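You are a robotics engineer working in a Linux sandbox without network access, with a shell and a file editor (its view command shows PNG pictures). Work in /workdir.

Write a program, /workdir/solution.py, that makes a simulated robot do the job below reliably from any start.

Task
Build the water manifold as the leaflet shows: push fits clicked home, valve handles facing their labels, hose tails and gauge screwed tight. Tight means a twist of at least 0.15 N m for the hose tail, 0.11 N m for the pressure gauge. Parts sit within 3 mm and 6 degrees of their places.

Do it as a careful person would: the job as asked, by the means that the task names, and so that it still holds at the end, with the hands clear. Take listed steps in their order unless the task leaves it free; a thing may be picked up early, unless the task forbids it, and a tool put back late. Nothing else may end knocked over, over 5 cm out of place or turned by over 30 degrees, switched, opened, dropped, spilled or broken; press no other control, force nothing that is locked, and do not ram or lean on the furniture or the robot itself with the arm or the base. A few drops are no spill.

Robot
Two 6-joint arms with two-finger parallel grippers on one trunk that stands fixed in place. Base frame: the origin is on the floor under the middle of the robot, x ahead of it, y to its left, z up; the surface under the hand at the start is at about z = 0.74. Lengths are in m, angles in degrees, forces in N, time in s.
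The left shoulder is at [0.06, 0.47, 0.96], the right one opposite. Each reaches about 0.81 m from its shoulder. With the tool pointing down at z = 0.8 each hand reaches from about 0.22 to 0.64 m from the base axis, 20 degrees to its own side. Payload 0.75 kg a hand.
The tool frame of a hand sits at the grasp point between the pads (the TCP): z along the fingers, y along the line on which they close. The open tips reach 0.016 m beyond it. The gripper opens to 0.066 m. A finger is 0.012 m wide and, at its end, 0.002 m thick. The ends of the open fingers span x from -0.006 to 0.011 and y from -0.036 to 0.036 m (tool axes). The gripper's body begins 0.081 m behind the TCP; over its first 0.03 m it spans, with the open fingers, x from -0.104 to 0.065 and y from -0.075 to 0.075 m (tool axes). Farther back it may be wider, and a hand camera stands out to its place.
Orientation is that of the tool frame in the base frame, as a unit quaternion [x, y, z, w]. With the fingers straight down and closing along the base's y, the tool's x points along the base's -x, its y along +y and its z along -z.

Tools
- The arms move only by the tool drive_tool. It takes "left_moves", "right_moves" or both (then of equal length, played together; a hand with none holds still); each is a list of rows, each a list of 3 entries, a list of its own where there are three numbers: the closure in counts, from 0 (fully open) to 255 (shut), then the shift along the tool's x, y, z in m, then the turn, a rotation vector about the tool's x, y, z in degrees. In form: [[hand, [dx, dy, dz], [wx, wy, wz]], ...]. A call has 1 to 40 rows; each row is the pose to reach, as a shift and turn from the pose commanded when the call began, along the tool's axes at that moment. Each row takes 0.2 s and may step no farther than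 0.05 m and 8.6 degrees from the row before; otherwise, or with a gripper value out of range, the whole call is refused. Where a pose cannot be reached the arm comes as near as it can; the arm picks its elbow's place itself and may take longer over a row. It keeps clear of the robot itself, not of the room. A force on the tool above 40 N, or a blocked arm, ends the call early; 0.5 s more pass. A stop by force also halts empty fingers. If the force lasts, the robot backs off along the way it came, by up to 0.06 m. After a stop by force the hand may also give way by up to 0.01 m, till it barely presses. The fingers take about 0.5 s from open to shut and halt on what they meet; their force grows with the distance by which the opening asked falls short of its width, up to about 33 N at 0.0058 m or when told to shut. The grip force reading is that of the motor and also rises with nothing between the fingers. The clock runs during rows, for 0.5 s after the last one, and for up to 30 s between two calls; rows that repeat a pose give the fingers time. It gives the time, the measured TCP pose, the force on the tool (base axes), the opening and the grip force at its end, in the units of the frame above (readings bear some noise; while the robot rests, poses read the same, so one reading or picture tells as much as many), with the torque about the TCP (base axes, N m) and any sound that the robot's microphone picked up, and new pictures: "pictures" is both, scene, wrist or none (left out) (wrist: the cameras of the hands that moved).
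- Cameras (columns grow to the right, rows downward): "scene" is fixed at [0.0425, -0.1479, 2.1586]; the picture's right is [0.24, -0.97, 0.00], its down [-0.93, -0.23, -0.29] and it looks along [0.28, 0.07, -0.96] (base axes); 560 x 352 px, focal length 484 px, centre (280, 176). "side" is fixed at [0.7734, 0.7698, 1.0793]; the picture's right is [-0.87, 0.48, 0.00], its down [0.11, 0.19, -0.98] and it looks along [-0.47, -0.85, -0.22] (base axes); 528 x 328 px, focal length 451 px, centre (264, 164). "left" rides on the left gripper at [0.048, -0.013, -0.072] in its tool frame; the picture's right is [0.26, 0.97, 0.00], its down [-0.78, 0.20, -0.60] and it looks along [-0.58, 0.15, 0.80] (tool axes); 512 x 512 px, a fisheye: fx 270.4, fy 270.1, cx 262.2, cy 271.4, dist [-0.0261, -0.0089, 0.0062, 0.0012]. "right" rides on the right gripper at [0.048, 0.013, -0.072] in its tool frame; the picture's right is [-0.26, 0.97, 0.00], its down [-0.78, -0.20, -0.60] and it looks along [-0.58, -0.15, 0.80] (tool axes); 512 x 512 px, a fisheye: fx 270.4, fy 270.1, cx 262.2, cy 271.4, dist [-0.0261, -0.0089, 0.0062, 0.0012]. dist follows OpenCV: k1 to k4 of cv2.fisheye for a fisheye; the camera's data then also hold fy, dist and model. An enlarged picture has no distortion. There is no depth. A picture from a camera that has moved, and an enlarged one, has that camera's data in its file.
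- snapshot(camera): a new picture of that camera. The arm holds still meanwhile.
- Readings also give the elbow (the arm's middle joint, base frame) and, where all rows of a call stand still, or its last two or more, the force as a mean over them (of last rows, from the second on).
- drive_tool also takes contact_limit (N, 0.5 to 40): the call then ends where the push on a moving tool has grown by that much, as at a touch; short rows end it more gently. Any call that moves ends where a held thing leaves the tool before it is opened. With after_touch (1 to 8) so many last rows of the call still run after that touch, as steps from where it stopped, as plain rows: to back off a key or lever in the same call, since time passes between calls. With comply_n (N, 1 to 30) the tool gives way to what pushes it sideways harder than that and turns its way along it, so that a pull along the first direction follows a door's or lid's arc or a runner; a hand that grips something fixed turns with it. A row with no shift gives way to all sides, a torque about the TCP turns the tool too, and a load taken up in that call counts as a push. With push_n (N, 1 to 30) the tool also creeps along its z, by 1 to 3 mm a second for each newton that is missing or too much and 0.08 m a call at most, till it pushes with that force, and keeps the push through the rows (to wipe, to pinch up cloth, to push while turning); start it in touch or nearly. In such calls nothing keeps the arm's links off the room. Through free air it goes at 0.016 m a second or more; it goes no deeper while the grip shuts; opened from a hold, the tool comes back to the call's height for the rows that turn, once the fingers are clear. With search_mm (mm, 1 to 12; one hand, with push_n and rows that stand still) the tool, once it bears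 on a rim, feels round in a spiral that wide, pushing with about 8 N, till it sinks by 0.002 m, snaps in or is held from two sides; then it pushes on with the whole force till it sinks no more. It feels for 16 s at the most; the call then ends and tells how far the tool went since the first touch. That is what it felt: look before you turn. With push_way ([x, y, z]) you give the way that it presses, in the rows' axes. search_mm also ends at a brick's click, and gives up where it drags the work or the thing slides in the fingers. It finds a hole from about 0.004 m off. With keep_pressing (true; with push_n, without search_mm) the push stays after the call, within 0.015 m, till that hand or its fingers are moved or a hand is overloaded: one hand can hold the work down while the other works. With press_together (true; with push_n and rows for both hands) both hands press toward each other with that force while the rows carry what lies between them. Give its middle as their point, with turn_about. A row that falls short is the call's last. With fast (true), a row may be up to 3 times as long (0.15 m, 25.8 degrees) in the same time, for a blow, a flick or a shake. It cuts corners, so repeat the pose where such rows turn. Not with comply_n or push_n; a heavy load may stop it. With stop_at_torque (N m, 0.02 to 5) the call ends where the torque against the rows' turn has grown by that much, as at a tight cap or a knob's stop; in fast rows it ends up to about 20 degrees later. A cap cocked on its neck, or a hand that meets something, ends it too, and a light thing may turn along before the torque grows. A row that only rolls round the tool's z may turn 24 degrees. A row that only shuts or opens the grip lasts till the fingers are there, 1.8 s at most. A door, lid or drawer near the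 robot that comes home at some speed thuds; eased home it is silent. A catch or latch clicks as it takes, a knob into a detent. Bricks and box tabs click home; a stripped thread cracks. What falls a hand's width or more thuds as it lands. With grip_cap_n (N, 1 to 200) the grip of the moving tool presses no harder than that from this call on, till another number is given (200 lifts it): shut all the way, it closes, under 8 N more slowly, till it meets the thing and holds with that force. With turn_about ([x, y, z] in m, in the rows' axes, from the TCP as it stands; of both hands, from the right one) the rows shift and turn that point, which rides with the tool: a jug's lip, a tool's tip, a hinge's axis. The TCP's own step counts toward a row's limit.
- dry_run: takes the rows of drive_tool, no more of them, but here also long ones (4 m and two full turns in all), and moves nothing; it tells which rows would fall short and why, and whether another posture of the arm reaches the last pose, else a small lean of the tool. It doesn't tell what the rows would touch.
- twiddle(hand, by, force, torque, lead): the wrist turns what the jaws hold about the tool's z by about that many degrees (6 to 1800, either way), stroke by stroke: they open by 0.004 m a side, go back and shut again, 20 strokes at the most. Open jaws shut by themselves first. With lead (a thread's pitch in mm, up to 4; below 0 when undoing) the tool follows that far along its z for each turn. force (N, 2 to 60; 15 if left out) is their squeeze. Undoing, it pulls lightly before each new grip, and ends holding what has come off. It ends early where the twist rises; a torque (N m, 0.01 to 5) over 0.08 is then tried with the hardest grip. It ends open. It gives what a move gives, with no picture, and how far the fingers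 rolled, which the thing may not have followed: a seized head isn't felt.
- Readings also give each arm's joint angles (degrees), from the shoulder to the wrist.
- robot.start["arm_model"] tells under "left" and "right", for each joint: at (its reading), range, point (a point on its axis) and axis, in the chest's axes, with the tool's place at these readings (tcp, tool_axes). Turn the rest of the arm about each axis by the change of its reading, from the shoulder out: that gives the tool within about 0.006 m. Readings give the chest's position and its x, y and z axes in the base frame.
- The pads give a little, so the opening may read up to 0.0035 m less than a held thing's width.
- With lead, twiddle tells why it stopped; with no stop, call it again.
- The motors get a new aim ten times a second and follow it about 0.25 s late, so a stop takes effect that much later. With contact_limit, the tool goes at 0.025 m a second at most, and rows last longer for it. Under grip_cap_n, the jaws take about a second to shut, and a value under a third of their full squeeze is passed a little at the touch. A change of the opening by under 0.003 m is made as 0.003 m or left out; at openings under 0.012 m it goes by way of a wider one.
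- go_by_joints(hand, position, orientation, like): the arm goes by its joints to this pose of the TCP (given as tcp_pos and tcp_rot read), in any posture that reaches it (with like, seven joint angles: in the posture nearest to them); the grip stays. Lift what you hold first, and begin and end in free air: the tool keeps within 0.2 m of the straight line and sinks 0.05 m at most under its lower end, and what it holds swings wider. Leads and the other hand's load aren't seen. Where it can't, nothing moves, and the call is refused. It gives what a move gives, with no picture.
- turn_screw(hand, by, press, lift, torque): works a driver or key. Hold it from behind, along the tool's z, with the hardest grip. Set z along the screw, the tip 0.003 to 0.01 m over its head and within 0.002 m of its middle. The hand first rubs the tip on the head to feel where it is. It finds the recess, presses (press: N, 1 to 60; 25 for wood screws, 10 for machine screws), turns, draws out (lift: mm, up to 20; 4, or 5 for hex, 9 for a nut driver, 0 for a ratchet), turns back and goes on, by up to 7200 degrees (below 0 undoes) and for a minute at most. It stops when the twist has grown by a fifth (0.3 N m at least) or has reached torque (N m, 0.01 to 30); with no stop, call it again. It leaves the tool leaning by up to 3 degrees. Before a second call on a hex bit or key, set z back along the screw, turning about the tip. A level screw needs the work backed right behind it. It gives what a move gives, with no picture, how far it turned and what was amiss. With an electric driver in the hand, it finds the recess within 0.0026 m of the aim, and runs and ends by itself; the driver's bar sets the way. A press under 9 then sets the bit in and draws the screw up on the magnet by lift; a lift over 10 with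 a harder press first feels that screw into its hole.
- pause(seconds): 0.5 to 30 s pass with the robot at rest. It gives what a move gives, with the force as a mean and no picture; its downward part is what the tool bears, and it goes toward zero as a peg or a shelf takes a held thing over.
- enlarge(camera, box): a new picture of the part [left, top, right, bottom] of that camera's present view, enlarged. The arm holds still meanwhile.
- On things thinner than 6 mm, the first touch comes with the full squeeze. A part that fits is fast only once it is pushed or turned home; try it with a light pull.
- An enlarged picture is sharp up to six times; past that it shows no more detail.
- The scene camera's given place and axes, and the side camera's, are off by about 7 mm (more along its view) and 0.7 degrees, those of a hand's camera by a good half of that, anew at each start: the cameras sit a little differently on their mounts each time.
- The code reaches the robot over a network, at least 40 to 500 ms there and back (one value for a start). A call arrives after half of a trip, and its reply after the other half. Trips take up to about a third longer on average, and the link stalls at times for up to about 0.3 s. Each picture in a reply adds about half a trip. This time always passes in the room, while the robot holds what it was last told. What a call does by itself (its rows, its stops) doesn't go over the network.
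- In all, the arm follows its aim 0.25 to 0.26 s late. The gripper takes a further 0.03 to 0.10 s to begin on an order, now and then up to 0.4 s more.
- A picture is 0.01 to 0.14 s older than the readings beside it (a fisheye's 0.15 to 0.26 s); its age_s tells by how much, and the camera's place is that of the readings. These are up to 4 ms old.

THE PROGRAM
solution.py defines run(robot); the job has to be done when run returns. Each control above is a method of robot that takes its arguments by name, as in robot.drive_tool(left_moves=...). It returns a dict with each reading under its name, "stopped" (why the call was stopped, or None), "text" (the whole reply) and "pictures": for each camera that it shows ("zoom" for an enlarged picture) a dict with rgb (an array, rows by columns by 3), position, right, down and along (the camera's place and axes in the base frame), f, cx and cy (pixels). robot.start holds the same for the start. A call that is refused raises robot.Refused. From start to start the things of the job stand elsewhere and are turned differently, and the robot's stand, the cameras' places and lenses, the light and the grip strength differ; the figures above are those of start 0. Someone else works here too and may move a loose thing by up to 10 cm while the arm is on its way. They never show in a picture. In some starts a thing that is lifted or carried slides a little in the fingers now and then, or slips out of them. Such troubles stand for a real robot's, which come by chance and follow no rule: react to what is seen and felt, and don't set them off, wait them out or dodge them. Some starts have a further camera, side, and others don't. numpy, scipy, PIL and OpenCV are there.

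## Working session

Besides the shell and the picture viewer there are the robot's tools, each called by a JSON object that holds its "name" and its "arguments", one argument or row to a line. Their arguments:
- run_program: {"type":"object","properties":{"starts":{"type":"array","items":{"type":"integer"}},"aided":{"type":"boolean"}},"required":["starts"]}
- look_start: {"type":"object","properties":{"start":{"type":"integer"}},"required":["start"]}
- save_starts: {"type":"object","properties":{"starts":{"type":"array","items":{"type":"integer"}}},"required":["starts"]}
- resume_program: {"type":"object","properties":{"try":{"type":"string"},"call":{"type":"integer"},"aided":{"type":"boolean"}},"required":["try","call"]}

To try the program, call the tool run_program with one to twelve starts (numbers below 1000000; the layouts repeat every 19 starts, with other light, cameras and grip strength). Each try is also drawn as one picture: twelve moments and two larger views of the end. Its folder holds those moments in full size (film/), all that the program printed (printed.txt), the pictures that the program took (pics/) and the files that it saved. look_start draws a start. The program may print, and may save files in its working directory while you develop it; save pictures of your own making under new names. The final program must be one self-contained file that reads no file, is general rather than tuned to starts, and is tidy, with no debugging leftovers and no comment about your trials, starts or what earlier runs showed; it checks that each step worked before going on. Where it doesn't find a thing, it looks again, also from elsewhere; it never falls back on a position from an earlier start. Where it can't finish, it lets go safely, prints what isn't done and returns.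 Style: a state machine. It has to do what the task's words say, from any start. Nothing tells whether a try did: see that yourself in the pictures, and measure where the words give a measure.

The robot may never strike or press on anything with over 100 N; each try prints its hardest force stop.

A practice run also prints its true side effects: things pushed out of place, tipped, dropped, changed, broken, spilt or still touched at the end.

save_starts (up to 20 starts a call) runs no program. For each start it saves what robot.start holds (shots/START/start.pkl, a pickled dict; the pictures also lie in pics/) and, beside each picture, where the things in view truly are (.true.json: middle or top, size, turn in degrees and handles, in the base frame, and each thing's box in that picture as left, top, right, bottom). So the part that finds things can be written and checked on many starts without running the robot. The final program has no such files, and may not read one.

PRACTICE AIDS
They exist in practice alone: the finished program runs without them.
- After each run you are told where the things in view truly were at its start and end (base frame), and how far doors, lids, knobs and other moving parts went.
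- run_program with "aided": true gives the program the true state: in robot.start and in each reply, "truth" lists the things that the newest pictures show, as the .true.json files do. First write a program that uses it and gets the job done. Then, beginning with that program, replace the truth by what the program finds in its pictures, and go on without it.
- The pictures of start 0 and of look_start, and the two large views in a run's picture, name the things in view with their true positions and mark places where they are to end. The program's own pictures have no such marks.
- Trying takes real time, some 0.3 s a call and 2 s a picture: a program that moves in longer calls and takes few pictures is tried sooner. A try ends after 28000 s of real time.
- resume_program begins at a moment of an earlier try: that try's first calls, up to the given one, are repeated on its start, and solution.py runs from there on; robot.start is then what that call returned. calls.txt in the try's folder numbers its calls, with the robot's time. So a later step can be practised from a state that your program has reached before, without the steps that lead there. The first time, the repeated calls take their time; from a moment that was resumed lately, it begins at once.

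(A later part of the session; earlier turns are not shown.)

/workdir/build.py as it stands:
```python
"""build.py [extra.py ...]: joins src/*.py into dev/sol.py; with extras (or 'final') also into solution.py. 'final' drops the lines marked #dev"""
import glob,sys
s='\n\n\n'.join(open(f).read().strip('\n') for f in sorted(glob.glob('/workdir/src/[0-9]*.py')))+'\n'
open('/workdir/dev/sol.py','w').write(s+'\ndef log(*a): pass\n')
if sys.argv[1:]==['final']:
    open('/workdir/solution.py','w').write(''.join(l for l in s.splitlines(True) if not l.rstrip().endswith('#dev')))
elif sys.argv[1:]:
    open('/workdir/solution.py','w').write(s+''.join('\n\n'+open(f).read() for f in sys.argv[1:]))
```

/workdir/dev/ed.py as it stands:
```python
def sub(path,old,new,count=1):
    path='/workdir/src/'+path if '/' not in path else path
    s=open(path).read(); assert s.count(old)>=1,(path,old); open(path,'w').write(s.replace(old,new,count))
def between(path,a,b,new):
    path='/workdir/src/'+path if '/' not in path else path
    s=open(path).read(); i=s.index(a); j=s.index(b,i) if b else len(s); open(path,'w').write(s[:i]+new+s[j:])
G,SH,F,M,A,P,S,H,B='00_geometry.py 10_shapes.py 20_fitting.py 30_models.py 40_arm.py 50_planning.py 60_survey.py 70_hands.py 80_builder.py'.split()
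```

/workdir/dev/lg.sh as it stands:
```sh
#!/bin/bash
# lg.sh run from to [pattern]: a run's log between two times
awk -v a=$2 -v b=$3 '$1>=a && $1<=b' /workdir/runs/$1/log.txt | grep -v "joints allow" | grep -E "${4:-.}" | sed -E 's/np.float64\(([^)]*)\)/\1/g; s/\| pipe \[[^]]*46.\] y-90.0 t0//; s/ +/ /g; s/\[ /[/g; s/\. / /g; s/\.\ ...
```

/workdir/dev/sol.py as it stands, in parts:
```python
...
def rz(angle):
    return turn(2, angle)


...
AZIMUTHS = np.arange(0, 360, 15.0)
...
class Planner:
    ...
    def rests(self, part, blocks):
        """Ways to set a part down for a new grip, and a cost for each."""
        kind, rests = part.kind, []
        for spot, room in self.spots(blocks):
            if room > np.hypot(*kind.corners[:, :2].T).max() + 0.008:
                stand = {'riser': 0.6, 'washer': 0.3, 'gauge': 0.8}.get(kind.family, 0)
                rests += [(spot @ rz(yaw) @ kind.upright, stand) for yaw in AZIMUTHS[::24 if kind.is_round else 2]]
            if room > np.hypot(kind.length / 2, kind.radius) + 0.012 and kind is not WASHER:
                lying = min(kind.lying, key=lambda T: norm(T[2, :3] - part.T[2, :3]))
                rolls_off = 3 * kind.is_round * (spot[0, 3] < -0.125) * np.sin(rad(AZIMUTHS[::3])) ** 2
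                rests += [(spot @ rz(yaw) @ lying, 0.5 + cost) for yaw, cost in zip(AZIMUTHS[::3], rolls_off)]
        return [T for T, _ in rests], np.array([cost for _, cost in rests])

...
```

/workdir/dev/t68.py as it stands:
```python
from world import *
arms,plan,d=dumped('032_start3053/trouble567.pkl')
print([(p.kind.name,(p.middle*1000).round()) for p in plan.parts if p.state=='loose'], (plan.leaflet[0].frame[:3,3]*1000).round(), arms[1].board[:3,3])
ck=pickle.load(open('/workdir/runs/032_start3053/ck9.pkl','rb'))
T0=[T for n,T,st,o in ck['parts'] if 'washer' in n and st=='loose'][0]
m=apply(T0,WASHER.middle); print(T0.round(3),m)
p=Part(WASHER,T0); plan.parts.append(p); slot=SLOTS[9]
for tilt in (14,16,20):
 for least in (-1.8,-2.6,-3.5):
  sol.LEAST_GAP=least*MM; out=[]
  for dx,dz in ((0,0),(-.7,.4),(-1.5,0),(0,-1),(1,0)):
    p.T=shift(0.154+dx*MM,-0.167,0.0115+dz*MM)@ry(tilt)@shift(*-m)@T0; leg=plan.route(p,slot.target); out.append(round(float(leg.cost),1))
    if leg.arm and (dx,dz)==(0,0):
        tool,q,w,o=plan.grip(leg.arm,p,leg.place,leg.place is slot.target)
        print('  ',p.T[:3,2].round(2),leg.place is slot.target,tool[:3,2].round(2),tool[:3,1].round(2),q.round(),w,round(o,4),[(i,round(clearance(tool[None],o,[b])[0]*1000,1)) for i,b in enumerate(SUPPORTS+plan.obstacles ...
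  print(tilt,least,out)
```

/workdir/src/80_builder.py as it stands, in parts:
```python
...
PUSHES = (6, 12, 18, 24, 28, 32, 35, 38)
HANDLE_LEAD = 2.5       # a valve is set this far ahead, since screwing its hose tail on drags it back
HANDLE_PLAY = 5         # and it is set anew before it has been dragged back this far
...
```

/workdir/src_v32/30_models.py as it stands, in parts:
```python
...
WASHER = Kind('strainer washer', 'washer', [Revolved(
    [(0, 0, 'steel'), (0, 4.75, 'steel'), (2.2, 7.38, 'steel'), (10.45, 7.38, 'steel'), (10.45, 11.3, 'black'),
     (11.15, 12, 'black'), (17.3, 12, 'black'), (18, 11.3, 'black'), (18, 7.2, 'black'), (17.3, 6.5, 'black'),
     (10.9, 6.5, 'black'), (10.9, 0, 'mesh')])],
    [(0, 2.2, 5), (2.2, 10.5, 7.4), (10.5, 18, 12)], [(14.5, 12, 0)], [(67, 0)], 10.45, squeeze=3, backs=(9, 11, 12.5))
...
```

```bash
cd /workdir && cat > /tmp/e3.py <<'EOF'
from ed import *
sub(P,"""            if room > np.hypot(kind.length / 2, kind.radius) + 0.012 and kind is not WASHER:
""","""            if room > np.hypot(kind.length / 2, kind.radius) + 0.012:
""")
sub(P,"""                rests += [(spot @ rz(yaw) @ lying, 0.5 + cost) for yaw, cost in zip(AZIMUTHS[::3], rolls_off)]
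""","""                rests += [(spot @ rz(yaw) @ lying, 0.5 + 4 * (kind is WASHER) + cost)
                          for yaw, cost in zip(AZIMUTHS[::3], rolls_off)]
""")
EOF
PYTHONPATH=dev python /tmp/e3.py && python build.py && cd dev && sed -i 's/for least in (-1.8,-2.6,-3.5)/for least in (-1.8,)/; s/for tilt in (14,16,20)/for tilt in (0,8,14,16,20,24)/' t68.py && time OMP_NUM_THREADS=1 timeout 560 python t68.py; sed -n 67,112p ../src/30_models.py
```

```text
[('hose tail', array([-148.,  112.,   27.])), ('hose tail', array([-143.,   -7.,   29.])), ('pressure gauge', array([ -10., -396.,   30.])), ('hose tail', array([184., 178.,  15.]))] [279. -53. 120.] [0.53 0.   0.74]
[[ 0.4  -0.02  0.92  0.15]
 [ 0.01  1.    0.02 -0.17]
 [-0.92  0.    0.4   0.01]
 [ 0.    0.    0.    1.  ]] [ 0.16 -0.17  0.02]
   [0.92 0.02 0.4 ] False [ 0.46  0.27 -0.85] [-0.12  0.96  0.24] [25. 65. 43.  6. 41. 20.] 0.024 0.04 [(0, np.float64(2.6)), (1, np.float64(2.4))]
0 -1.8 [16.2, 16.3, 16.9, 16.6, 16.0]
   [0.96 0.02 0.27] False [ 0.67  0.01 -0.74] [-0.02  1.    0.  ] [ 32.  64.  51. -37.  35.  58.] 0.024 0.04 [(1, np.float64(1.4))]
8 -1.8 [18.3, 18.6, 29.0, 26.1, 17.7]
   [0.99 0.02 0.16] False [ 0.59  0.01 -0.8 ] [-0.02  1.    0.  ] [ 31.  67.  42. -24.  43.  46.] 0.024 0.04 [(1, np.float64(2.2))]
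14 -1.8 [17.4, 17.6, 18.1, 17.9, 17.2]
   [0.99 0.02 0.13] False [ 0.56  0.24 -0.79] [-0.05  0.96  0.26] [27. 62. 53. -2. 29. 32.] 0.024 0.032 [(0, np.float64(1.3)), (1, np.float64(-0.7))]
16 -1.8 [30.9, 17.8, 18.3, 36.9, 29.7]
   [1.   0.02 0.06] False [ 0.65  0.02 -0.76] [-0.02  1.    0.01] [ 32.  65.  48. -32.  37.  54.] 0.024 0.04 [(1, np.float64(0.9))]
20 -1.8 [20.8, 20.7, 21.4, 29.1, 19.7]
   [ 1.    0.02 -0.01] False [ 0.59  0.02 -0.8 ] [-0.02  1.    0.01] [ 31.  67.  42. -24.  42.  46.] 0.024 0.04 [(1, np.float64(1.5))]
24 -1.8 [20.6, 20.6, 21.3, 21.3, 19.6]
class Kind:
    """A kind of part. Its frame has z along its axis, pointing up once it is fitted, and its origin
    at its lower end. Sizes are given in mm.

    hull: (z0, z1, r) of the drums that contain it. stations: (z, r, cost) of the places to grip it.
    lying: (tilt, roll) of the ways it rests on its side. seat: how deep it goes into or over the
    part below it. squeeze: the force to hold it with.
    """

    def __init__(self, name, family, solids, hull, stations, lying, seat, squeeze=200, handle=(), backs=(0, 4, 8, 11)):
        self.name, self.family, self.solids, self.squeeze = name, family, solids, squeeze
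        self.length, self.seat = hull[-1][1] * MM, seat * MM
        self.radius = max(r for _, _, r in hull) * MM
        self.stations, self.backs = np.array(stations) * [MM, MM, 1], np.array(backs) * MM
        self.blocks = [drum(*d) for d in hull] + [box(*b) for b in handle]
        self.is_round = not handle
        self.middle = np.array([0, 0, self.length / 2])
        self.size = np.hypot(self.length / 2, self.radius) + 0.005 * bool(handle)
        ring = rad(np.arange(0, 360, 15))
        rims = [(r * np.cos(a), r * np.sin(a), z) for z0, z1, r in hull
                for z in np.linspace(z0, z1, 2 + int((z1 - z0) / 8)) for a in ring]
        self.corners = np.array(rims + [c for b in handle for c in itertools.product(*b)]) * MM
        self.upright = self.resting(shift())
        self.lying = [self.resting(ry(tilt) @ rz(roll)) for tilt, roll in lying]
        self.rests = [self.upright, self.resting(ry(180))] + self.lying
        self.rests += [self.resting(ry(90) @ rz(roll)) for roll in (-75, -38, 0, 38, 75) if handle]
        self.count = 3 if family in ('washer', 'tail') else 1
        self.templates = {}

    def resting(self, T):
        """The part, turned by T, on the plane z = 0 with its middle over the origin."""
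        x, y, _ = apply(T, self.middle)
        return shift(-x, -y, -apply(T, self.corners)[:, 2].min()) @ T

    def reversed(self, T):
        return T @ shift(z=self.length) @ ry(180)

    def rarity(self, T):
        """A small count against the ways in which a part seldom rests."""
        propped = not self.is_round and T[2, 0] < -0.1
        return 0.1 * (propped or T[2, 2] < (0.9 if self.family in ('washer', 'gauge') else -0.9))

    def template(self, T):
        """The points of the surface that show in a camera that sees the part at T: places, materials, weights."""
        k = (DIRECTIONS @ (inv(T)[:3, 3] - self.middle)).argmax()
        if k not in self.templates:
real	1m10.558s
user	1m9.328s
sys	0m1.103s
```

```bash
cd /workdir && python build.py dev/log.py && cp runs/032_start3053/ck9.pkl dev/ck_3053_9.pkl && echo "/workdir/dev/ck_3053_9.pkl" > dev/RESUME
```

```text
(no output)
```

{"name": "resume_program", "arguments": {
  "try": "032_start3053",
  "call": 331,
  "aided": true
}}

```text
start 3053: the program ran to its end; ended at 1838 s after 764 calls; force stops 0; side effects: none; picture: runs/033_start3053/film.png
truly, at the start (base frame, m): strainer washer middle [0.411, -0.163, 0.761], turned -179.0 degrees; strainer washer middle [0.398, -0.351, 0.761], turned 53.0 degrees; strainer washer middle [0.669, -0.157, 0.751], turned -106.0 degrees; short riser pipe middle [0.342, -0.017, 0.764], turned -107.0 degrees; red valve middle [0.588, 0.404, 0.768], turned 151.0 degrees; hose tail middle [0.699, 0.186, 0.755], turned -101.0 degrees; medium riser pipe middle [0.347, 0.086, 0.764], turned -84.0 degrees; blue valve middle [0.483, 0.402, 0.768], turned 156.0 degrees; hose tail middle [0.368, 0.122, 0.767], turned -105.0 degrees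; long riser pipe middle [0.398, 0.217, 0.765], turned 18.0 degrees; yellow valve middle [0.427, 0.29, 0.772], turned 116.0 degrees; hose tail middle [0.596, -0.196, 0.767], turned -143.0 degrees; gauge adaptor middle [0.337, -0.141, 0.768], turned 9.0 degrees; pressure gauge middle [0.505, -0.386, 0.77], turned -42.0 degrees; manifold pipe middle [0.515, 0.01, 0.786], turned -90.0 degrees; manifold work board middle [0.495, 0.01, 0.752], turned -90.0 degrees
truly, at the end (base frame, m): strainer washer middle [0.526, 0.052, 0.918], turned -31.0 degrees; strainer washer middle [0.526, -0.032, 0.936], turned -139.0 degrees; short riser pipe middle [0.527, 0.138, 0.829], turned -170.0 degrees; red valve middle [0.518, 0.138, 0.871], turned -90.0 degrees; hose tail middle [0.527, 0.139, 0.917], turned -15.0 degrees; medium riser pipe middle [0.527, 0.053, 0.838], turned -165.0 degrees; blue valve middle [0.518, 0.053, 0.887], turned -90.0 degrees; hose tail middle [0.526, 0.053, 0.934], turned 83.0 degrees; long riser pipe middle [0.527, -0.032, 0.847], turned -137.0 degrees; yellow valve middle [0.518, -0.033, 0.905], turned -89.0 degrees; hose tail middle [0.526, -0.033, 0.952], turned 144.0 degrees; gauge adaptor middle [0.526, -0.117, 0.824], turned -101.0 degrees; pressure gauge middle [0.526, -0.116, 0.857], turned -169.0 degrees
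hose tail on the yellow valve: tight, with a twist of about 0.17 N m
hose tail on the blue valve: tight, with a twist of about 0.16 N m
hose tail on the red valve: tight, with a twist of about 0.21 N m
pressure gauge: tight, with a twist of about 0.25 N m
The manifold is built.
```

```bash
cd /workdir; bash dev/lg.sh 033_start3053 500 640 "leg|pick|locate|truth|TROUB|set down|held" 160; grep -E "## take_thread|## turn_valve|twist|truth total|standing .* valve" runs/033_start3053/log.txt | awk '/twist/{ if ($7>1100) {printf "%s(%s) ", $3,$9}; next} /truth total/{match($0,/valve \[[^]]*\] y-?[0-9]+/); s=substr($0,RSTART,RLENGTH); sub(/.*y/,"",s); printf "v%s ", s; next} /take_thread/{printf "\n%s TAKE ", $1; next} /standing/{printf "[%s] ", $(NF-1); next} {printf "TURN "}'
```

```text
 512.4 == leg strainer washer 17.5 right False [156 -165 17] [-148 -180 19]
 512.4 ## pick strainer washer on the yellow valve
 519.5 locate strainer washer [(1.0, 0.76), (0.62, 0.48)] 0.36 [-1.8 -1.3 -5.4] [-0.3 15.1 -0 ]
 519.5 truth | washer [154 -168 11] y-17 t82 mine [154 -167 12]
 519.5 == leg hose tail 9.6 right False [81 -207 27] [-118 0 36]
 519.5 ## pick strainer washer on the yellow valve
 531.1 locate hose tail [(0.85, 0.57), (0.81, 0.58)] 0.28 [-0 -1.3 1 ] [0.5 -0 0.3]
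 531.1 truth | tail [81 -207 27] y-53 t111 mine [81 -208 28]
 537.8 pick hose tail right width 0.036000000000000004 0.0346 32.9
 539.7 held hose tail 0.52 270 [-0.9 -0 2.9] [0.2 3.7 0.3]
 539.7 held hose tail 0.52 270 [-0.9 -0 2.9] [0.1 3.7 0.3]
 553.9 held hose tail 0.51 302 [0.2 0.1 -0.4] [0 0.6 0.2]
 553.9 held hose tail 0.51 302 [0.2 0.1 -0.5] [0 0.7 0.2]
 557.7 set down [-1.2 -0.6 -1.9] [-0.1 1 3.7]
 560.9 locate hose tail [(0.78, 0.51)] 0.27 [0.7 -1.4 1.6] [-0 3.6 -1.7]
 560.9 truth | tail [-138 -3 27] y234 t111 mine [-140 -1 29]
 560.9 == leg strainer washer 17.5 right False [154 -167 12] [-142 -280 19]
 560.9 ## pick strainer washer on the yellow valve
 569.3 locate strainer washer [(1.09, 0.91)] 0.28 [-0.3 0 0.4] [-0 0.8 -0.1]
 569.3 truth | washer [154 -168 11] y-17 t82 mine [154 -167 12]
 576.4 pick strainer washer right width 0.024 0.0194 3.7
 578.1 held strainer washer 0.77 214 [0.1 0 -0.8] [0.1 -6.1 0.3]
 588.2 held strainer washer 0.42 198 [0.1 0 -0.1] [0 0 0.1]
 588.2 held strainer washer 0.41 198 [0 0 -0.1] [0 0 0.1]
 590.2 set down [-0.7 -0.3 -0.4] [-5.1 -3.2 4.4]
 594.3 locate strainer washer [(0.76, 0.73)] 0.13 [2.1 4.8 0.2] [-12.6 7.5 -9.9]
 594.3 truth | washer [-149 -276 22] y138 t61 mine [-148 -275 23]
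 594.3 == leg strainer washer 4.6 right True [-148 -275 23] [12 -42 193]
 594.3 ## pick strainer washer on the yellow valve
 599.2 locate strainer washer [(1.23, 0.84)] 0.49 [-1.4 -0.4 0.2] [0.4 1.4 -0.3]
 599.2 truth | washer [-149 -276 22] y138 t61 mine [-149 -276 23]
 605.1 pick strainer washer right width 0.024 0.0207 2.4
 606.8 held strainer washer 0.8 221 [0.4 0 0.3] [-0.2 -0.2 0.1]
 616.9 held strainer washer 1.0 115 [0 -0 0.2] [-0 -0 -0]
 627.3 truth | washer [11 -42 196] y-45 t1 | valve [3 -43 165] y2 t1 mine [12 -42 196]
 627.3 == leg hose tail 2.4 left True [-140 -1 29] [12 -42 188]
 627.3 ## pick hose tail on the yellow valve
 635.1 locate hose tail [(1.23, 0.61)] 0.62 [2.7 -1.5 -0.5] [-0.1 -4.2 0 ]
 635.1 truth | tail [-138 -3 27] y234 t111 mine [-137 -3 29]

667.2 TAKE v1 0.001(4.3) v1 inf(4.3) v0 [0.7]] TURN 
861.7 TAKE inf(5.7) v0 0.172(4.7) v-3 [-2.4]] TURN [-0.5]] TURN [5.2]] TURN [0.4]] TURN 
967.7 TAKE 0.187(5.4) v-1 [-3.1]] TURN [-0.8]] TURN 
1060.6 TAKE v2 -0.078(4.9) v2 inf(4.8) v0 0.124(3.8) v-1 []] TURN 
1246.7 TAKE 0.225(5.9) v-1 [-2.2]] TURN [4.9]] TURN [0.3]] [2.8]] TURN 
1315.8 TAKE 0.163(7.8) v0 [2.1]] TURN 
1379.9 TAKE v1 0.023(4.8) v1 inf(4.7) v0 0.215(3.7) v-2 []] TURN [4.3]] TURN 
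1569.0 TAKE 0.245(9.3) v0 []] TURN 
1636.8 TAKE v v v v 0.252(inf) v [1.9]] TURN [2.1]] TURN [-0.2]] TURN 
```

```bash
cd /workdir && bash dev/lg.sh 033_start3053 805 865 "reach miss|stroke|turned|standing|truth" 190;  bash dev/lg.sh 033_start3053 900 970 "reach miss|stroke|turned|standing|truth" 190; cat dev/t66.py; grep -n "^def valve" -A25 src/30_models.py
```

```text
 807.5 turned -90.5 of -90.0 F9 False tz -0.08 0.07 Fz 0 2 [0.8 0.8 0.1] [-0.1 0.5 0 ] 0.0342
 819.2 turned -90.2 of -90.0 F9 False tz -0.04 0.10 Fz -0 4 [1.2 0.7 0.3] [0.1 0.4 -0 ] 0.0342
 825.8 truth total 1084 | washer [11 -42 196] y-50 t1 | valve [4 -43 165] y1 t1 | tail [11 -43 212] y-79 t1 mine [12 -42 212]
 829.0 turned -26.1 of -26.0 F9 False tz 0.11 0.07 Fz 1 5 [-0.3 0.1 0.8] [0 0.2 -0 ] 0.0342
 833.8 truth total 1110 | washer [11 -42 196] y-50 t1 | valve [4 -42 165] y1 t1 | tail [12 -42 212] y256 t1 mine [12 -42 212]
 845.3 turned -23.5 of -40.0 F27 True tz -0.09 -0.08 Fz 13 -3 [-0.8 0.6 2.1] [0.1 -0.9 0 ] 0.0338
 849.0 truth total 1133 | washer [10 -44 196] y-51 t2 | valve [3 -44 166] y0 t2 | tail [10 -45 212] y232 t2 mine [12 -42 212]
 852.1 standing hose tail [0.4] False 0 [-0.5 1.4 1.1] [3.2 -1.4 -2.5] 4.15
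 852.1 truth | washer [10 -44 196] y-51 t2 | valve [3 -44 166] y0 t2 | tail [10 -45 212] y233 t2 mine [12 -42 212]
 858.4 standing yellow valve [0.68] True 0.34 [0.5 0.4 0.1] [1.6 -0.9 0.7] 0.18
 858.4 truth | washer [10 -44 196] y-51 t2 | pipe [12 -43 107] y-47 t0 | valve [3 -44 166] y0 t2 | tail [10 -45 212] y233 t2 mine [12 -42 166]
 861.7 standing hose tail [0.65] True 0 [-0.9 -0.4 1.4] [1.4 -3.6 2 ] 4.99
 861.7 truth | washer [10 -44 196] y-51 t2 | valve [3 -44 166] y0 t2 | tail [10 -45 212] y233 t2 mine [12 -42 212]
 903.0 standing yellow valve [0.71] True 0.27 [0.6 0.3 -0.2] [0.9 -0.6 -2.4] 0.17
 903.0 truth | washer [10 -43 196] y-54 t2 | pipe [12 -42 107] y-47 t0 | valve [4 -42 165] y-3 t2 | tail [11 -43 212] y229 t2 mine [12 -42 166]
 913.5 reach miss [-0.7 -1.3 -1.2] lean 75.0 [57 48 73 -90 57 117]
 913.5 stroke right width 0.039 angle 4.9
 915.7 turned 4.6 of 4.9 F2 False tz -0.07 -0.26 Fz 0 -1 [0.7 0.1 -0.1] [0.4 0 0 ] 0.0356
 920.9 standing yellow valve [0.7] True 0.13 [0.9 0.3 0.1] [0.8 -1.4 -0.5] 0.17
 920.9 truth | washer [11 -43 196] y-50 t1 | pipe [12 -43 107] y-47 t0 | valve [4 -43 165] y1 t1 | tail [12 -44 212] y233 t1 mine [12 -42 166]
 934.6 reach miss [0.5 0.7 0.2] lean 75.0 [58 51 68 -101 43 122]
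 934.6 stroke left width 0.039 angle 3.0
 936.8 turned 2.9 of 3.0 F2 False tz 0.07 -0.25 Fz -1 3 [-0.6 0.1 -0 ] [0.2 -0 0 ] 0.0365
 942.0 standing yellow valve [0.74] True 0.28 [0.4 0.3 0.2] [0.8 -1.4 5.2] 0.17
 942.0 truth | washer [11 -43 196] y-46 t1 | pipe [12 -42 107] y-47 t0 | valve [4 -43 166] y5 t1 | tail [12 -43 212] y236 t1 mine [12 -42 166]
 954.6 reach miss [0.4 -0.4 1.2] lean 85.0 [56 48 81 -110 58 134]
 954.6 stroke right width 0.039 angle -2.7
 957.4 turned -2.3 of -2.7 F2 False tz -0.24 0.29 Fz 2 2 [0.2 -0.1 -1.3] [-0.2 0 0 ] 0.0355
 962.5 standing yellow valve [0.66] True 0.2 [1.1 -0 0.2] [-0.1 -1.3 0.4] 0.17
 962.5 truth | washer [11 -42 196] y-48 t0 | pipe [12 -42 107] y-46 t0 | valve [4 -42 165] y2 t0 | tail [12 -42 212] y234 t0 mine [12 -42 166]
 967.7 standing hose tail [0.68] True 0 [0 -0 1.4] [-0.3 -2.3 2.5] 4.94
 967.7 truth | washer [11 -42 196] y-48 t0 | valve [4 -42 165] y2 t0 | tail [12 -42 212] y234 t0 mine [12 -42 212]
import re,glob,sys,numpy as np
out=[];errs=[]
for d in sorted(glob.glob('/workdir/runs/'+sys.argv[1]+'_start*')):
    last=None; pend=None; L=open(d+'/log.txt').read().splitlines()
    for i,l in enumerate(L):
        m=re.search(r'standing (\w+) valve \[.*?\] (\w+) \S+ \[.*?\] \[(.*?)\]',l)
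        if m:
            t=re.search(r'valve \[[^]]*\] y(-?\d+)',L[i+1]); a=float(m[3].split()[-1]); last=(a,int(t[1]) if t else None)
            if t and m[2]=='True': errs.append(a-int(t[1]))
        m=re.search(r'turned (\S+) of (\S+) F2 ',l)
        if m: pend=(last,float(m[1]),float(m[2]),d[-4:],width)
        m=re.search(r'stroke \w+ width (\S+)',l)
        if m: width=m[1]
        if '## turn_valve' in l and pend: out.append((pend[2],pend[1],last[0]-pend[0][0],last[0],pend[3],pend[4])); pend=None
out.sort(); print(len(out),'measure error',np.mean(errs).round(2),np.std(errs).round(2))
print('; '.join(f'{c:.0f}/{e:.0f}>{g-c:+.1f}' for c,e,g,a,n,w in out))
133:def valve_kind(colour):
134-    profile = [(18, 0, 'bore'), (18, 12.7, 'bore'), (1.1, 12.7, 'bore'), (0, 13.8, 'pvc'), (0, 15.5, 'pvc'),
135-               (1.2, 16.65, 'pvc'), (18.3, 16.65, 'pvc'), (22.1, 19.45, 'pvc'), (44.2, 19.45, 'pvc'), (50.9, 12.9, 'pvc'),
136-               (62.3, 12.9, 'pvc'), (63.1, 12.1, 'pvc'), (63.1, 9, 'pvc'), (48, 9, 'bore'), (48, 0, 'bore')]
137-    handle = (-35.6, -27.9), (-4.8, 4.8), (12.8, 55.2)
138-    solids = [Revolved(profile), cuboid(*handle, colour),
139-              Revolved([(17, 7.8, colour), (27.9, 7.8, colour)], shift(z=34 * MM) @ ry(-90))]
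140-    return Kind(colour + ' valve', 'valve', solids, [(0, 20, 16.7), (20, 45.5, 19.5), (45.5, 49, 16.5), (49, 63, 13)],
141-                [(33, 19.5, 0), (58, 12.9, 0.8), (61, 12.9, 1.4), (9, 16.7, 0.8), (4, 16.7, 1.3)], [(90, 116), (90, -116)], 18,
142-                handle=[handle, ((-28, -18), (-7.5, 7.5), (26.5, 41.5))])
143-
144-
145-RISERS = [riser_kind('red', 55), riser_kind('blue', 72), riser_kind('yellow', 90)]
146-VALVES = [valve_kind(colour) for colour in ('red', 'blue', 'yellow')]
147-ADAPTOR = Kind('gauge adaptor', 'adaptor', [Revolved(
148-    [(0, 0, 'blue'), (0, 11.5, 'blue'), (1, 12.45, 'blue'), (18.5, 12.45, 'blue'), (18.5, 16.65, 'blue'),
149-     (43.5, 16.65, 'blue'), (44.3, 15.9, 'blue'), (44.3, 10.4, 'blue'), (44.3, 6.25, 'brass'), (32, 6.25, 'black'),
150-     (32, 0, 'blue')])],
151-    [(0, 18.5, 12.5), (18.5, 44.3, 16.7)], [(33, 16.7, 0), (27, 16.7, 0.1), (9, 12.5, 1)], [(90, 0)], 18)
152-WASHER = Kind('strainer washer', 'washer', [Revolved(
153-    [(0, 0, 'steel'), (0, 4.75, 'steel'), (2.2, 7.38, 'steel'), (10.45, 7.38, 'steel'), (10.45, 11.3, 'black'),
154-     (11.15, 12, 'black'), (17.3, 12, 'black'), (18, 11.3, 'black'), (18, 7.2, 'black'), (17.3, 6.5, 'black'),
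155-     (10.9, 6.5, 'black'), (10.9, 0, 'mesh')])],
156-    [(0, 2.2, 5), (2.2, 10.5, 7.4), (10.5, 18, 12)], [(14.5, 12, 0)], [(67, 0)], 10.45, squeeze=3, backs=(9, 11, 12.5))
157-WEDGED = [rz(azimuth + 20 * k) @ shift(MM, 0, 14.5 * MM) @ ry(tilt) @ shift(*-WASHER.middle)
158-          for k, tilt in enumerate((28, 46)) for azimuth in range(0, 360, 40)]      # a washer caught askew over its seat
```

```bash
cd /workdir && sed -i 's/^HANDLE_LEAD = 2.5       #/HANDLE_LEAD = 2         #/' src/80_builder.py && cat src/00_geometry.py src/10_shapes.py
```

```text
"""Builds the water manifold of the leaflet.

The steps, in the leaflet's order: three risers and the gauge adaptor are pushed into the
manifold, the valves onto the risers, the strainer washers are laid into the valves, the hose
tails and the gauge are screwed tight.

Everything is placed in the board's frame: its origin lies on the table under the middle of the
manifold, x points away from the labels and z up. Shapes of the board and the parts are fitted
to the pictures; the same fits calibrate each arm as it works. Lengths are in metres and angles
in degrees, unless said otherwise. Poses are 4 x 4 matrices.
"""
import collections
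import itertools
import re

import cv2
import numpy as np
from scipy.sparse.csgraph import dijkstra
from scipy.spatial import ConvexHull
from scipy.spatial.transform import Rotation

MM = 1e-3
rad, deg, norm = np.radians, np.degrees, np.linalg.norm


# ---------------------------------------------------------------------------------- geometry
def unit(v):
    v = np.asarray(v, float)
    return v / norm(v, axis=-1, keepdims=True)


def shift(x=0.0, y=0.0, z=0.0):
    T = np.tile(np.eye(4), np.broadcast(x, y, z).shape + (1, 1))
    T[..., 0, 3], T[..., 1, 3], T[..., 2, 3] = x, y, z
    return T


def turn(axis, angle):
    T = np.tile(np.eye(4), np.shape(angle) + (1, 1))
    i, j = (axis + 1) % 3, (axis + 2) % 3
    T[..., i, i] = T[..., j, j] = np.cos(rad(angle))
    T[..., j, i] = np.sin(rad(angle))
    T[..., i, j] = -T[..., j, i]
    return T


def rx(angle):
    return turn(0, angle)


def ry(angle):
    return turn(1, angle)


def rz(angle):
    return turn(2, angle)


def pose(rotation, position):
    T = shift(*position)
    T[:3, :3] = rotation
    return T


def inv(T):
    back = T.copy()
    back[..., :3, :3] = np.swapaxes(T[..., :3, :3], -1, -2)
    back[..., :3, 3] = -np.einsum('...ij,...j->...i', back[..., :3, :3], T[..., :3, 3])
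    return back


def apply(T, points):
    return np.asarray(points) @ T[:3, :3].T + T[:3, 3]


def twist(d):
    """The pose of a shift and a rotation vector (in radians)."""
    return pose(Rotation.from_rotvec(d[3:]).as_matrix(), d[:3])


def untwist(T):
    return np.r_[T[:3, 3], Rotation.from_matrix(T[:3, :3]).as_rotvec()]


def adjoint(T):
    """Takes a small motion in the frame T to the same motion in T's parent frame."""
    R = T[:3, :3]
    return np.block([[R, np.cross(T[:3, 3], R.T).T], [np.zeros((3, 3)), R]])


def spread(mm, degrees, frame=None):
    """A covariance of small motions, given along the axes of a frame and about its origin."""
    A = np.eye(6) if frame is None else adjoint(frame)
    return A @ np.diag(np.r_[np.ones(3) * mm * MM, np.ones(3) * rad(degrees)] ** 2) @ A.T


def angle_between(a, b):
    return deg(np.arccos(np.clip(np.sum(unit(a) * unit(b), axis=-1), -1, 1)))


def wrap(angle):
    return (angle + 180) % 360 - 180


def heading(v):
    return deg(np.arctan2(v[..., 1], v[..., 0]))


def tool_turn(azimuth, lean, roll=0):
    """Fingers that lean from straight down toward the azimuth; at roll 0 the camera is underneath."""
    return rz(azimuth) @ ry(180 - np.asarray(lean)) @ rz(roll)


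# ------------------------------------------------------------------------------------ shapes
COLOURS = dict(     # red, green, blue, and how far the hue and the brightness vary
    unknown=(120, 120, 120, 0.01, 0.01), finger=(14, 14, 14, 0.01, 0.01),
    table=(175, 177, 157, 0.022, 0.05), board=(138, 106, 68, 0.04, 0.07), wood=(188, 148, 94, 0.05, 0.08),
    cleat=(140, 88, 52, 0.08, 0.1), hole=(70, 53, 34, 0.07, 0.12), pvc=(90, 46, 26, 0.17, 0.15),
    bore=(26, 16, 12, 0.15, 0.15), red=(165, 35, 32, 0.3, 0.15), blue=(46, 90, 155, 0.22, 0.16),
    yellow=(209, 175, 50, 0.2, 0.13), white=(230, 229, 224, 0.05, 0.07), grey=(140, 139, 131, 0.03, 0.1),
    shade=(48, 48, 44, 0.06, 0.2), black=(22, 20, 17, 0.11, 0.16), brass=(130, 96, 32, 0.15, 0.15),
    steel=(155, 152, 140, 0.06, 0.14), paper=(186, 178, 160, 0.025, 0.06), mesh=(205, 205, 198, 0.05, 0.16))
MAT = {name: i for i, name in enumerate(COLOURS)}


class Revolved:
    """A solid of revolution about its own z. The profile runs from the bottom over the
    outside to the top: (z, r, material of the stretch that ends here), in mm."""

    def __init__(self, profile, frame=shift()):
        self.profile, self.frame, self.back = profile, frame, np.linalg.inv(frame)
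        self.z, self.r = (np.array([p[k] for p in profile], float) * MM for k in (0, 1))
        self.mat = np.array([MAT[p[2]] for p in profile[1:]])
        self.centre = apply(frame, [0, 0, (self.z.min() + self.z.max()) / 2])
        self.size = np.hypot(np.ptp(self.z) / 2, self.r.max())
        dz, dr = np.diff(self.z), np.diff(self.r)
        self.flat = np.abs(dz) < 1e-7
        self.slope = dr / np.where(self.flat, 1, dz)
        self.normal = unit(np.stack([dz, -dr], 1))

    def moved(self, T):
        return Revolved(self.profile, T @ self.frame)

    def hit(self, eye, rays):
        o, d = apply(self.back, eye), rays @ self.back[:3, :3].T
        k, z0, z1, r0, r1 = self.slope, self.z[:-1], self.z[1:], self.r[:-1], self.r[1:]
        dz = d[:, 2:] + 1e-12
        ro = r0 + k * (o[2] - z0)
        a = (d[:, :1] ** 2 + d[:, 1:2] ** 2) - (k * dz) ** 2 + 1e-14
        b = (d[:, :2] @ o[:2])[:, None] - ro * k * dz
        disc = b * b - a * (o[0] ** 2 + o[1] ** 2 - ro * ro)
        root = np.sqrt(np.maximum(disc, 0))
        best = np.full(a.shape, np.inf)
        for t in ((-b - root) / a, (-b + root) / a):
            z = o[2] + t * dz
            ok = (disc > 0) & (t > 0) & ((z - z0) * (z - z1) <= 0) & ~self.flat
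            best = np.where(ok & (t < best), t, best)
        t = (z0 - o[2]) / dz
        r = np.hypot(o[0] + t * d[:, :1], o[1] + t * d[:, 1:2])
        best = np.where(self.flat & (t > 0) & ((r - r0) * (r - r1) <= 0), t, best)
        i = best.argmin(1)
        t = best[np.arange(len(d)), i]
        out = unit(o[:2] + np.where(np.isfinite(t), t, 0)[:, None] * d[:, :2] + 1e-12)
        normal = np.concatenate([out * self.normal[i, :1], self.normal[i, 1:]], 1)
        return t, self.mat[i], normal @ self.back[:3, :3]

    def outline(self, eye, step):
        o = apply(self.back, eye)
        points, tangents = [], []
        for z, r in zip(self.z, self.r):
            if r > 0:
                n = max(10, int(2 * np.pi * r / step))
                a = np.arange(n) * (2 * np.pi / n)
                points.append(np.stack([r * np.cos(a), r * np.sin(a), 0 * a + z], 1))
                tangents.append(np.stack([-np.sin(a), np.cos(a), 0 * a], 1))
        for i in np.flatnonzero(~self.flat & (self.normal[:, 0] > 0)):
            c = (self.r[i] + self.slope[i] * (o[2] - self.z[i])) / (np.hypot(o[0], o[1]) + 1e-9)
            r, z = self.r[i:i + 2], self.z[i:i + 2]
            for a in np.arctan2(o[1], o[0]) + np.arccos(c) * np.array([1, -1]) if abs(c) < 1 else ():
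                add_line(points, tangents, *np.stack([r * np.cos(a), r * np.sin(a), z], 1), step)
        return apply(self.frame, np.vstack(points)), np.vstack(tangents) @ self.frame[:3, :3].T


class Convex:
    """The convex hull of some corners (in mm)."""

    def __init__(self, corners, material):
        self.corners = np.array(corners, float) * MM
        self.mat = MAT[material]
        self.centre = (self.corners.min(0) + self.corners.max(0)) / 2
        self.size = norm(self.corners - self.centre, axis=1).max()
        hull = ConvexHull(self.corners)
        self.planes = np.unique(hull.equations.round(7), axis=0)
        self.edges = [np.intersect1d(hull.simplices[i], hull.simplices[j])
                      for i, near in enumerate(hull.neighbors) for j in near
                      if i < j and hull.equations[i, :3] @ hull.equations[j, :3] < 0.999]

    def hit(self, eye, rays):
        rate = rays @ self.planes[:, :3].T + 1e-13
        t = -(self.planes[:, :3] @ eye + self.planes[:, 3]) / rate
        entry = np.where(rate < 0, t, -np.inf)
        near, far = entry.max(1), np.where(rate > 0, t, np.inf).min(1)
        return (np.where((near <= far) & (near > 0), near, np.inf), np.full(len(rays), self.mat),
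                self.planes[entry.argmax(1), :3])

    def outline(self, eye, step):
        points, tangents = [], []
        for edge in self.edges:
            add_line(points, tangents, *self.corners[edge], step)
        return np.vstack(points), np.vstack(tangents)


def add_line(points, tangents, a, b, step):
    length = np.sqrt((b - a) @ (b - a))
    n = int(length / step + 0.6)
    points.append(a + (b - a) * ((np.arange(n) + 0.5) / max(n, 1))[:, None])
    tangents.append(np.repeat((b - a)[None] / length, n, 0))


def cuboid(x, y, z, material):
    return Convex(list(itertools.product(x, y, z)), material)


def cast(bodies, rays):
    """The first hit of rays from the origin on bodies [(solids, pose)]: depth, material, normal."""
    depth, mat, normal = np.full(len(rays), np.inf), np.zeros(len(rays), int), np.zeros((len(rays), 3))
    for solids, T in bodies:
        eye, local = -T[:3, 3] @ T[:3, :3], rays @ T[:3, :3]
        for solid in solids:
            to = solid.centre - eye
            along = local @ to
            i = np.flatnonzero((to @ to - along ** 2 < solid.size ** 2) & (along > -solid.size))
            if len(i):
                t, m, n = solid.hit(eye, local[i])
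                first = t < depth[i]
                i = i[first]
                depth[i], mat[i], normal[i] = t[first], m[first], n[first] @ T[:3, :3].T
    return depth, mat, normal


class Block:
    """A box, or a cylinder along its z, that the hands keep clear of."""

    def __init__(self, frame, half, is_round=False):
        self.frame, self.back, self.half, self.is_round = frame, inv(frame), np.array(half), is_round

    def moved(self, T):
        return Block(T @ self.frame, self.half, self.is_round)

    def distance(self, points):
        x, y, z = self.back[:3, :3] @ points.T + self.back[:3, 3:]
        z = np.abs(z) - self.half[2]
        if self.is_round:
            x = np.sqrt(x * x + y * y) - self.half[0]
            y = np.minimum(x, 0)
            inside = np.maximum(x, z)
        else:
            x, y = np.abs(x) - self.half[0], np.abs(y) - self.half[1]
            inside = np.maximum(np.maximum(x, y), z)
        x, y, z = np.maximum(x, 0), np.maximum(y, 0), np.maximum(z, 0)
        return np.sqrt(x * x + y * y + z * z) + np.minimum(inside, 0)


def box(x, y, z):
    ranges = np.array([x, y, z]) * MM
    return Block(shift(*ranges.mean(1)), np.abs(np.diff(ranges)[:, 0]) / 2)


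def drum(z0, z1, r):
    return Block(shift(z=(z0 + z1) / 2 * MM), np.array([r, r, (z1 - z0) / 2]) * MM, True)
```

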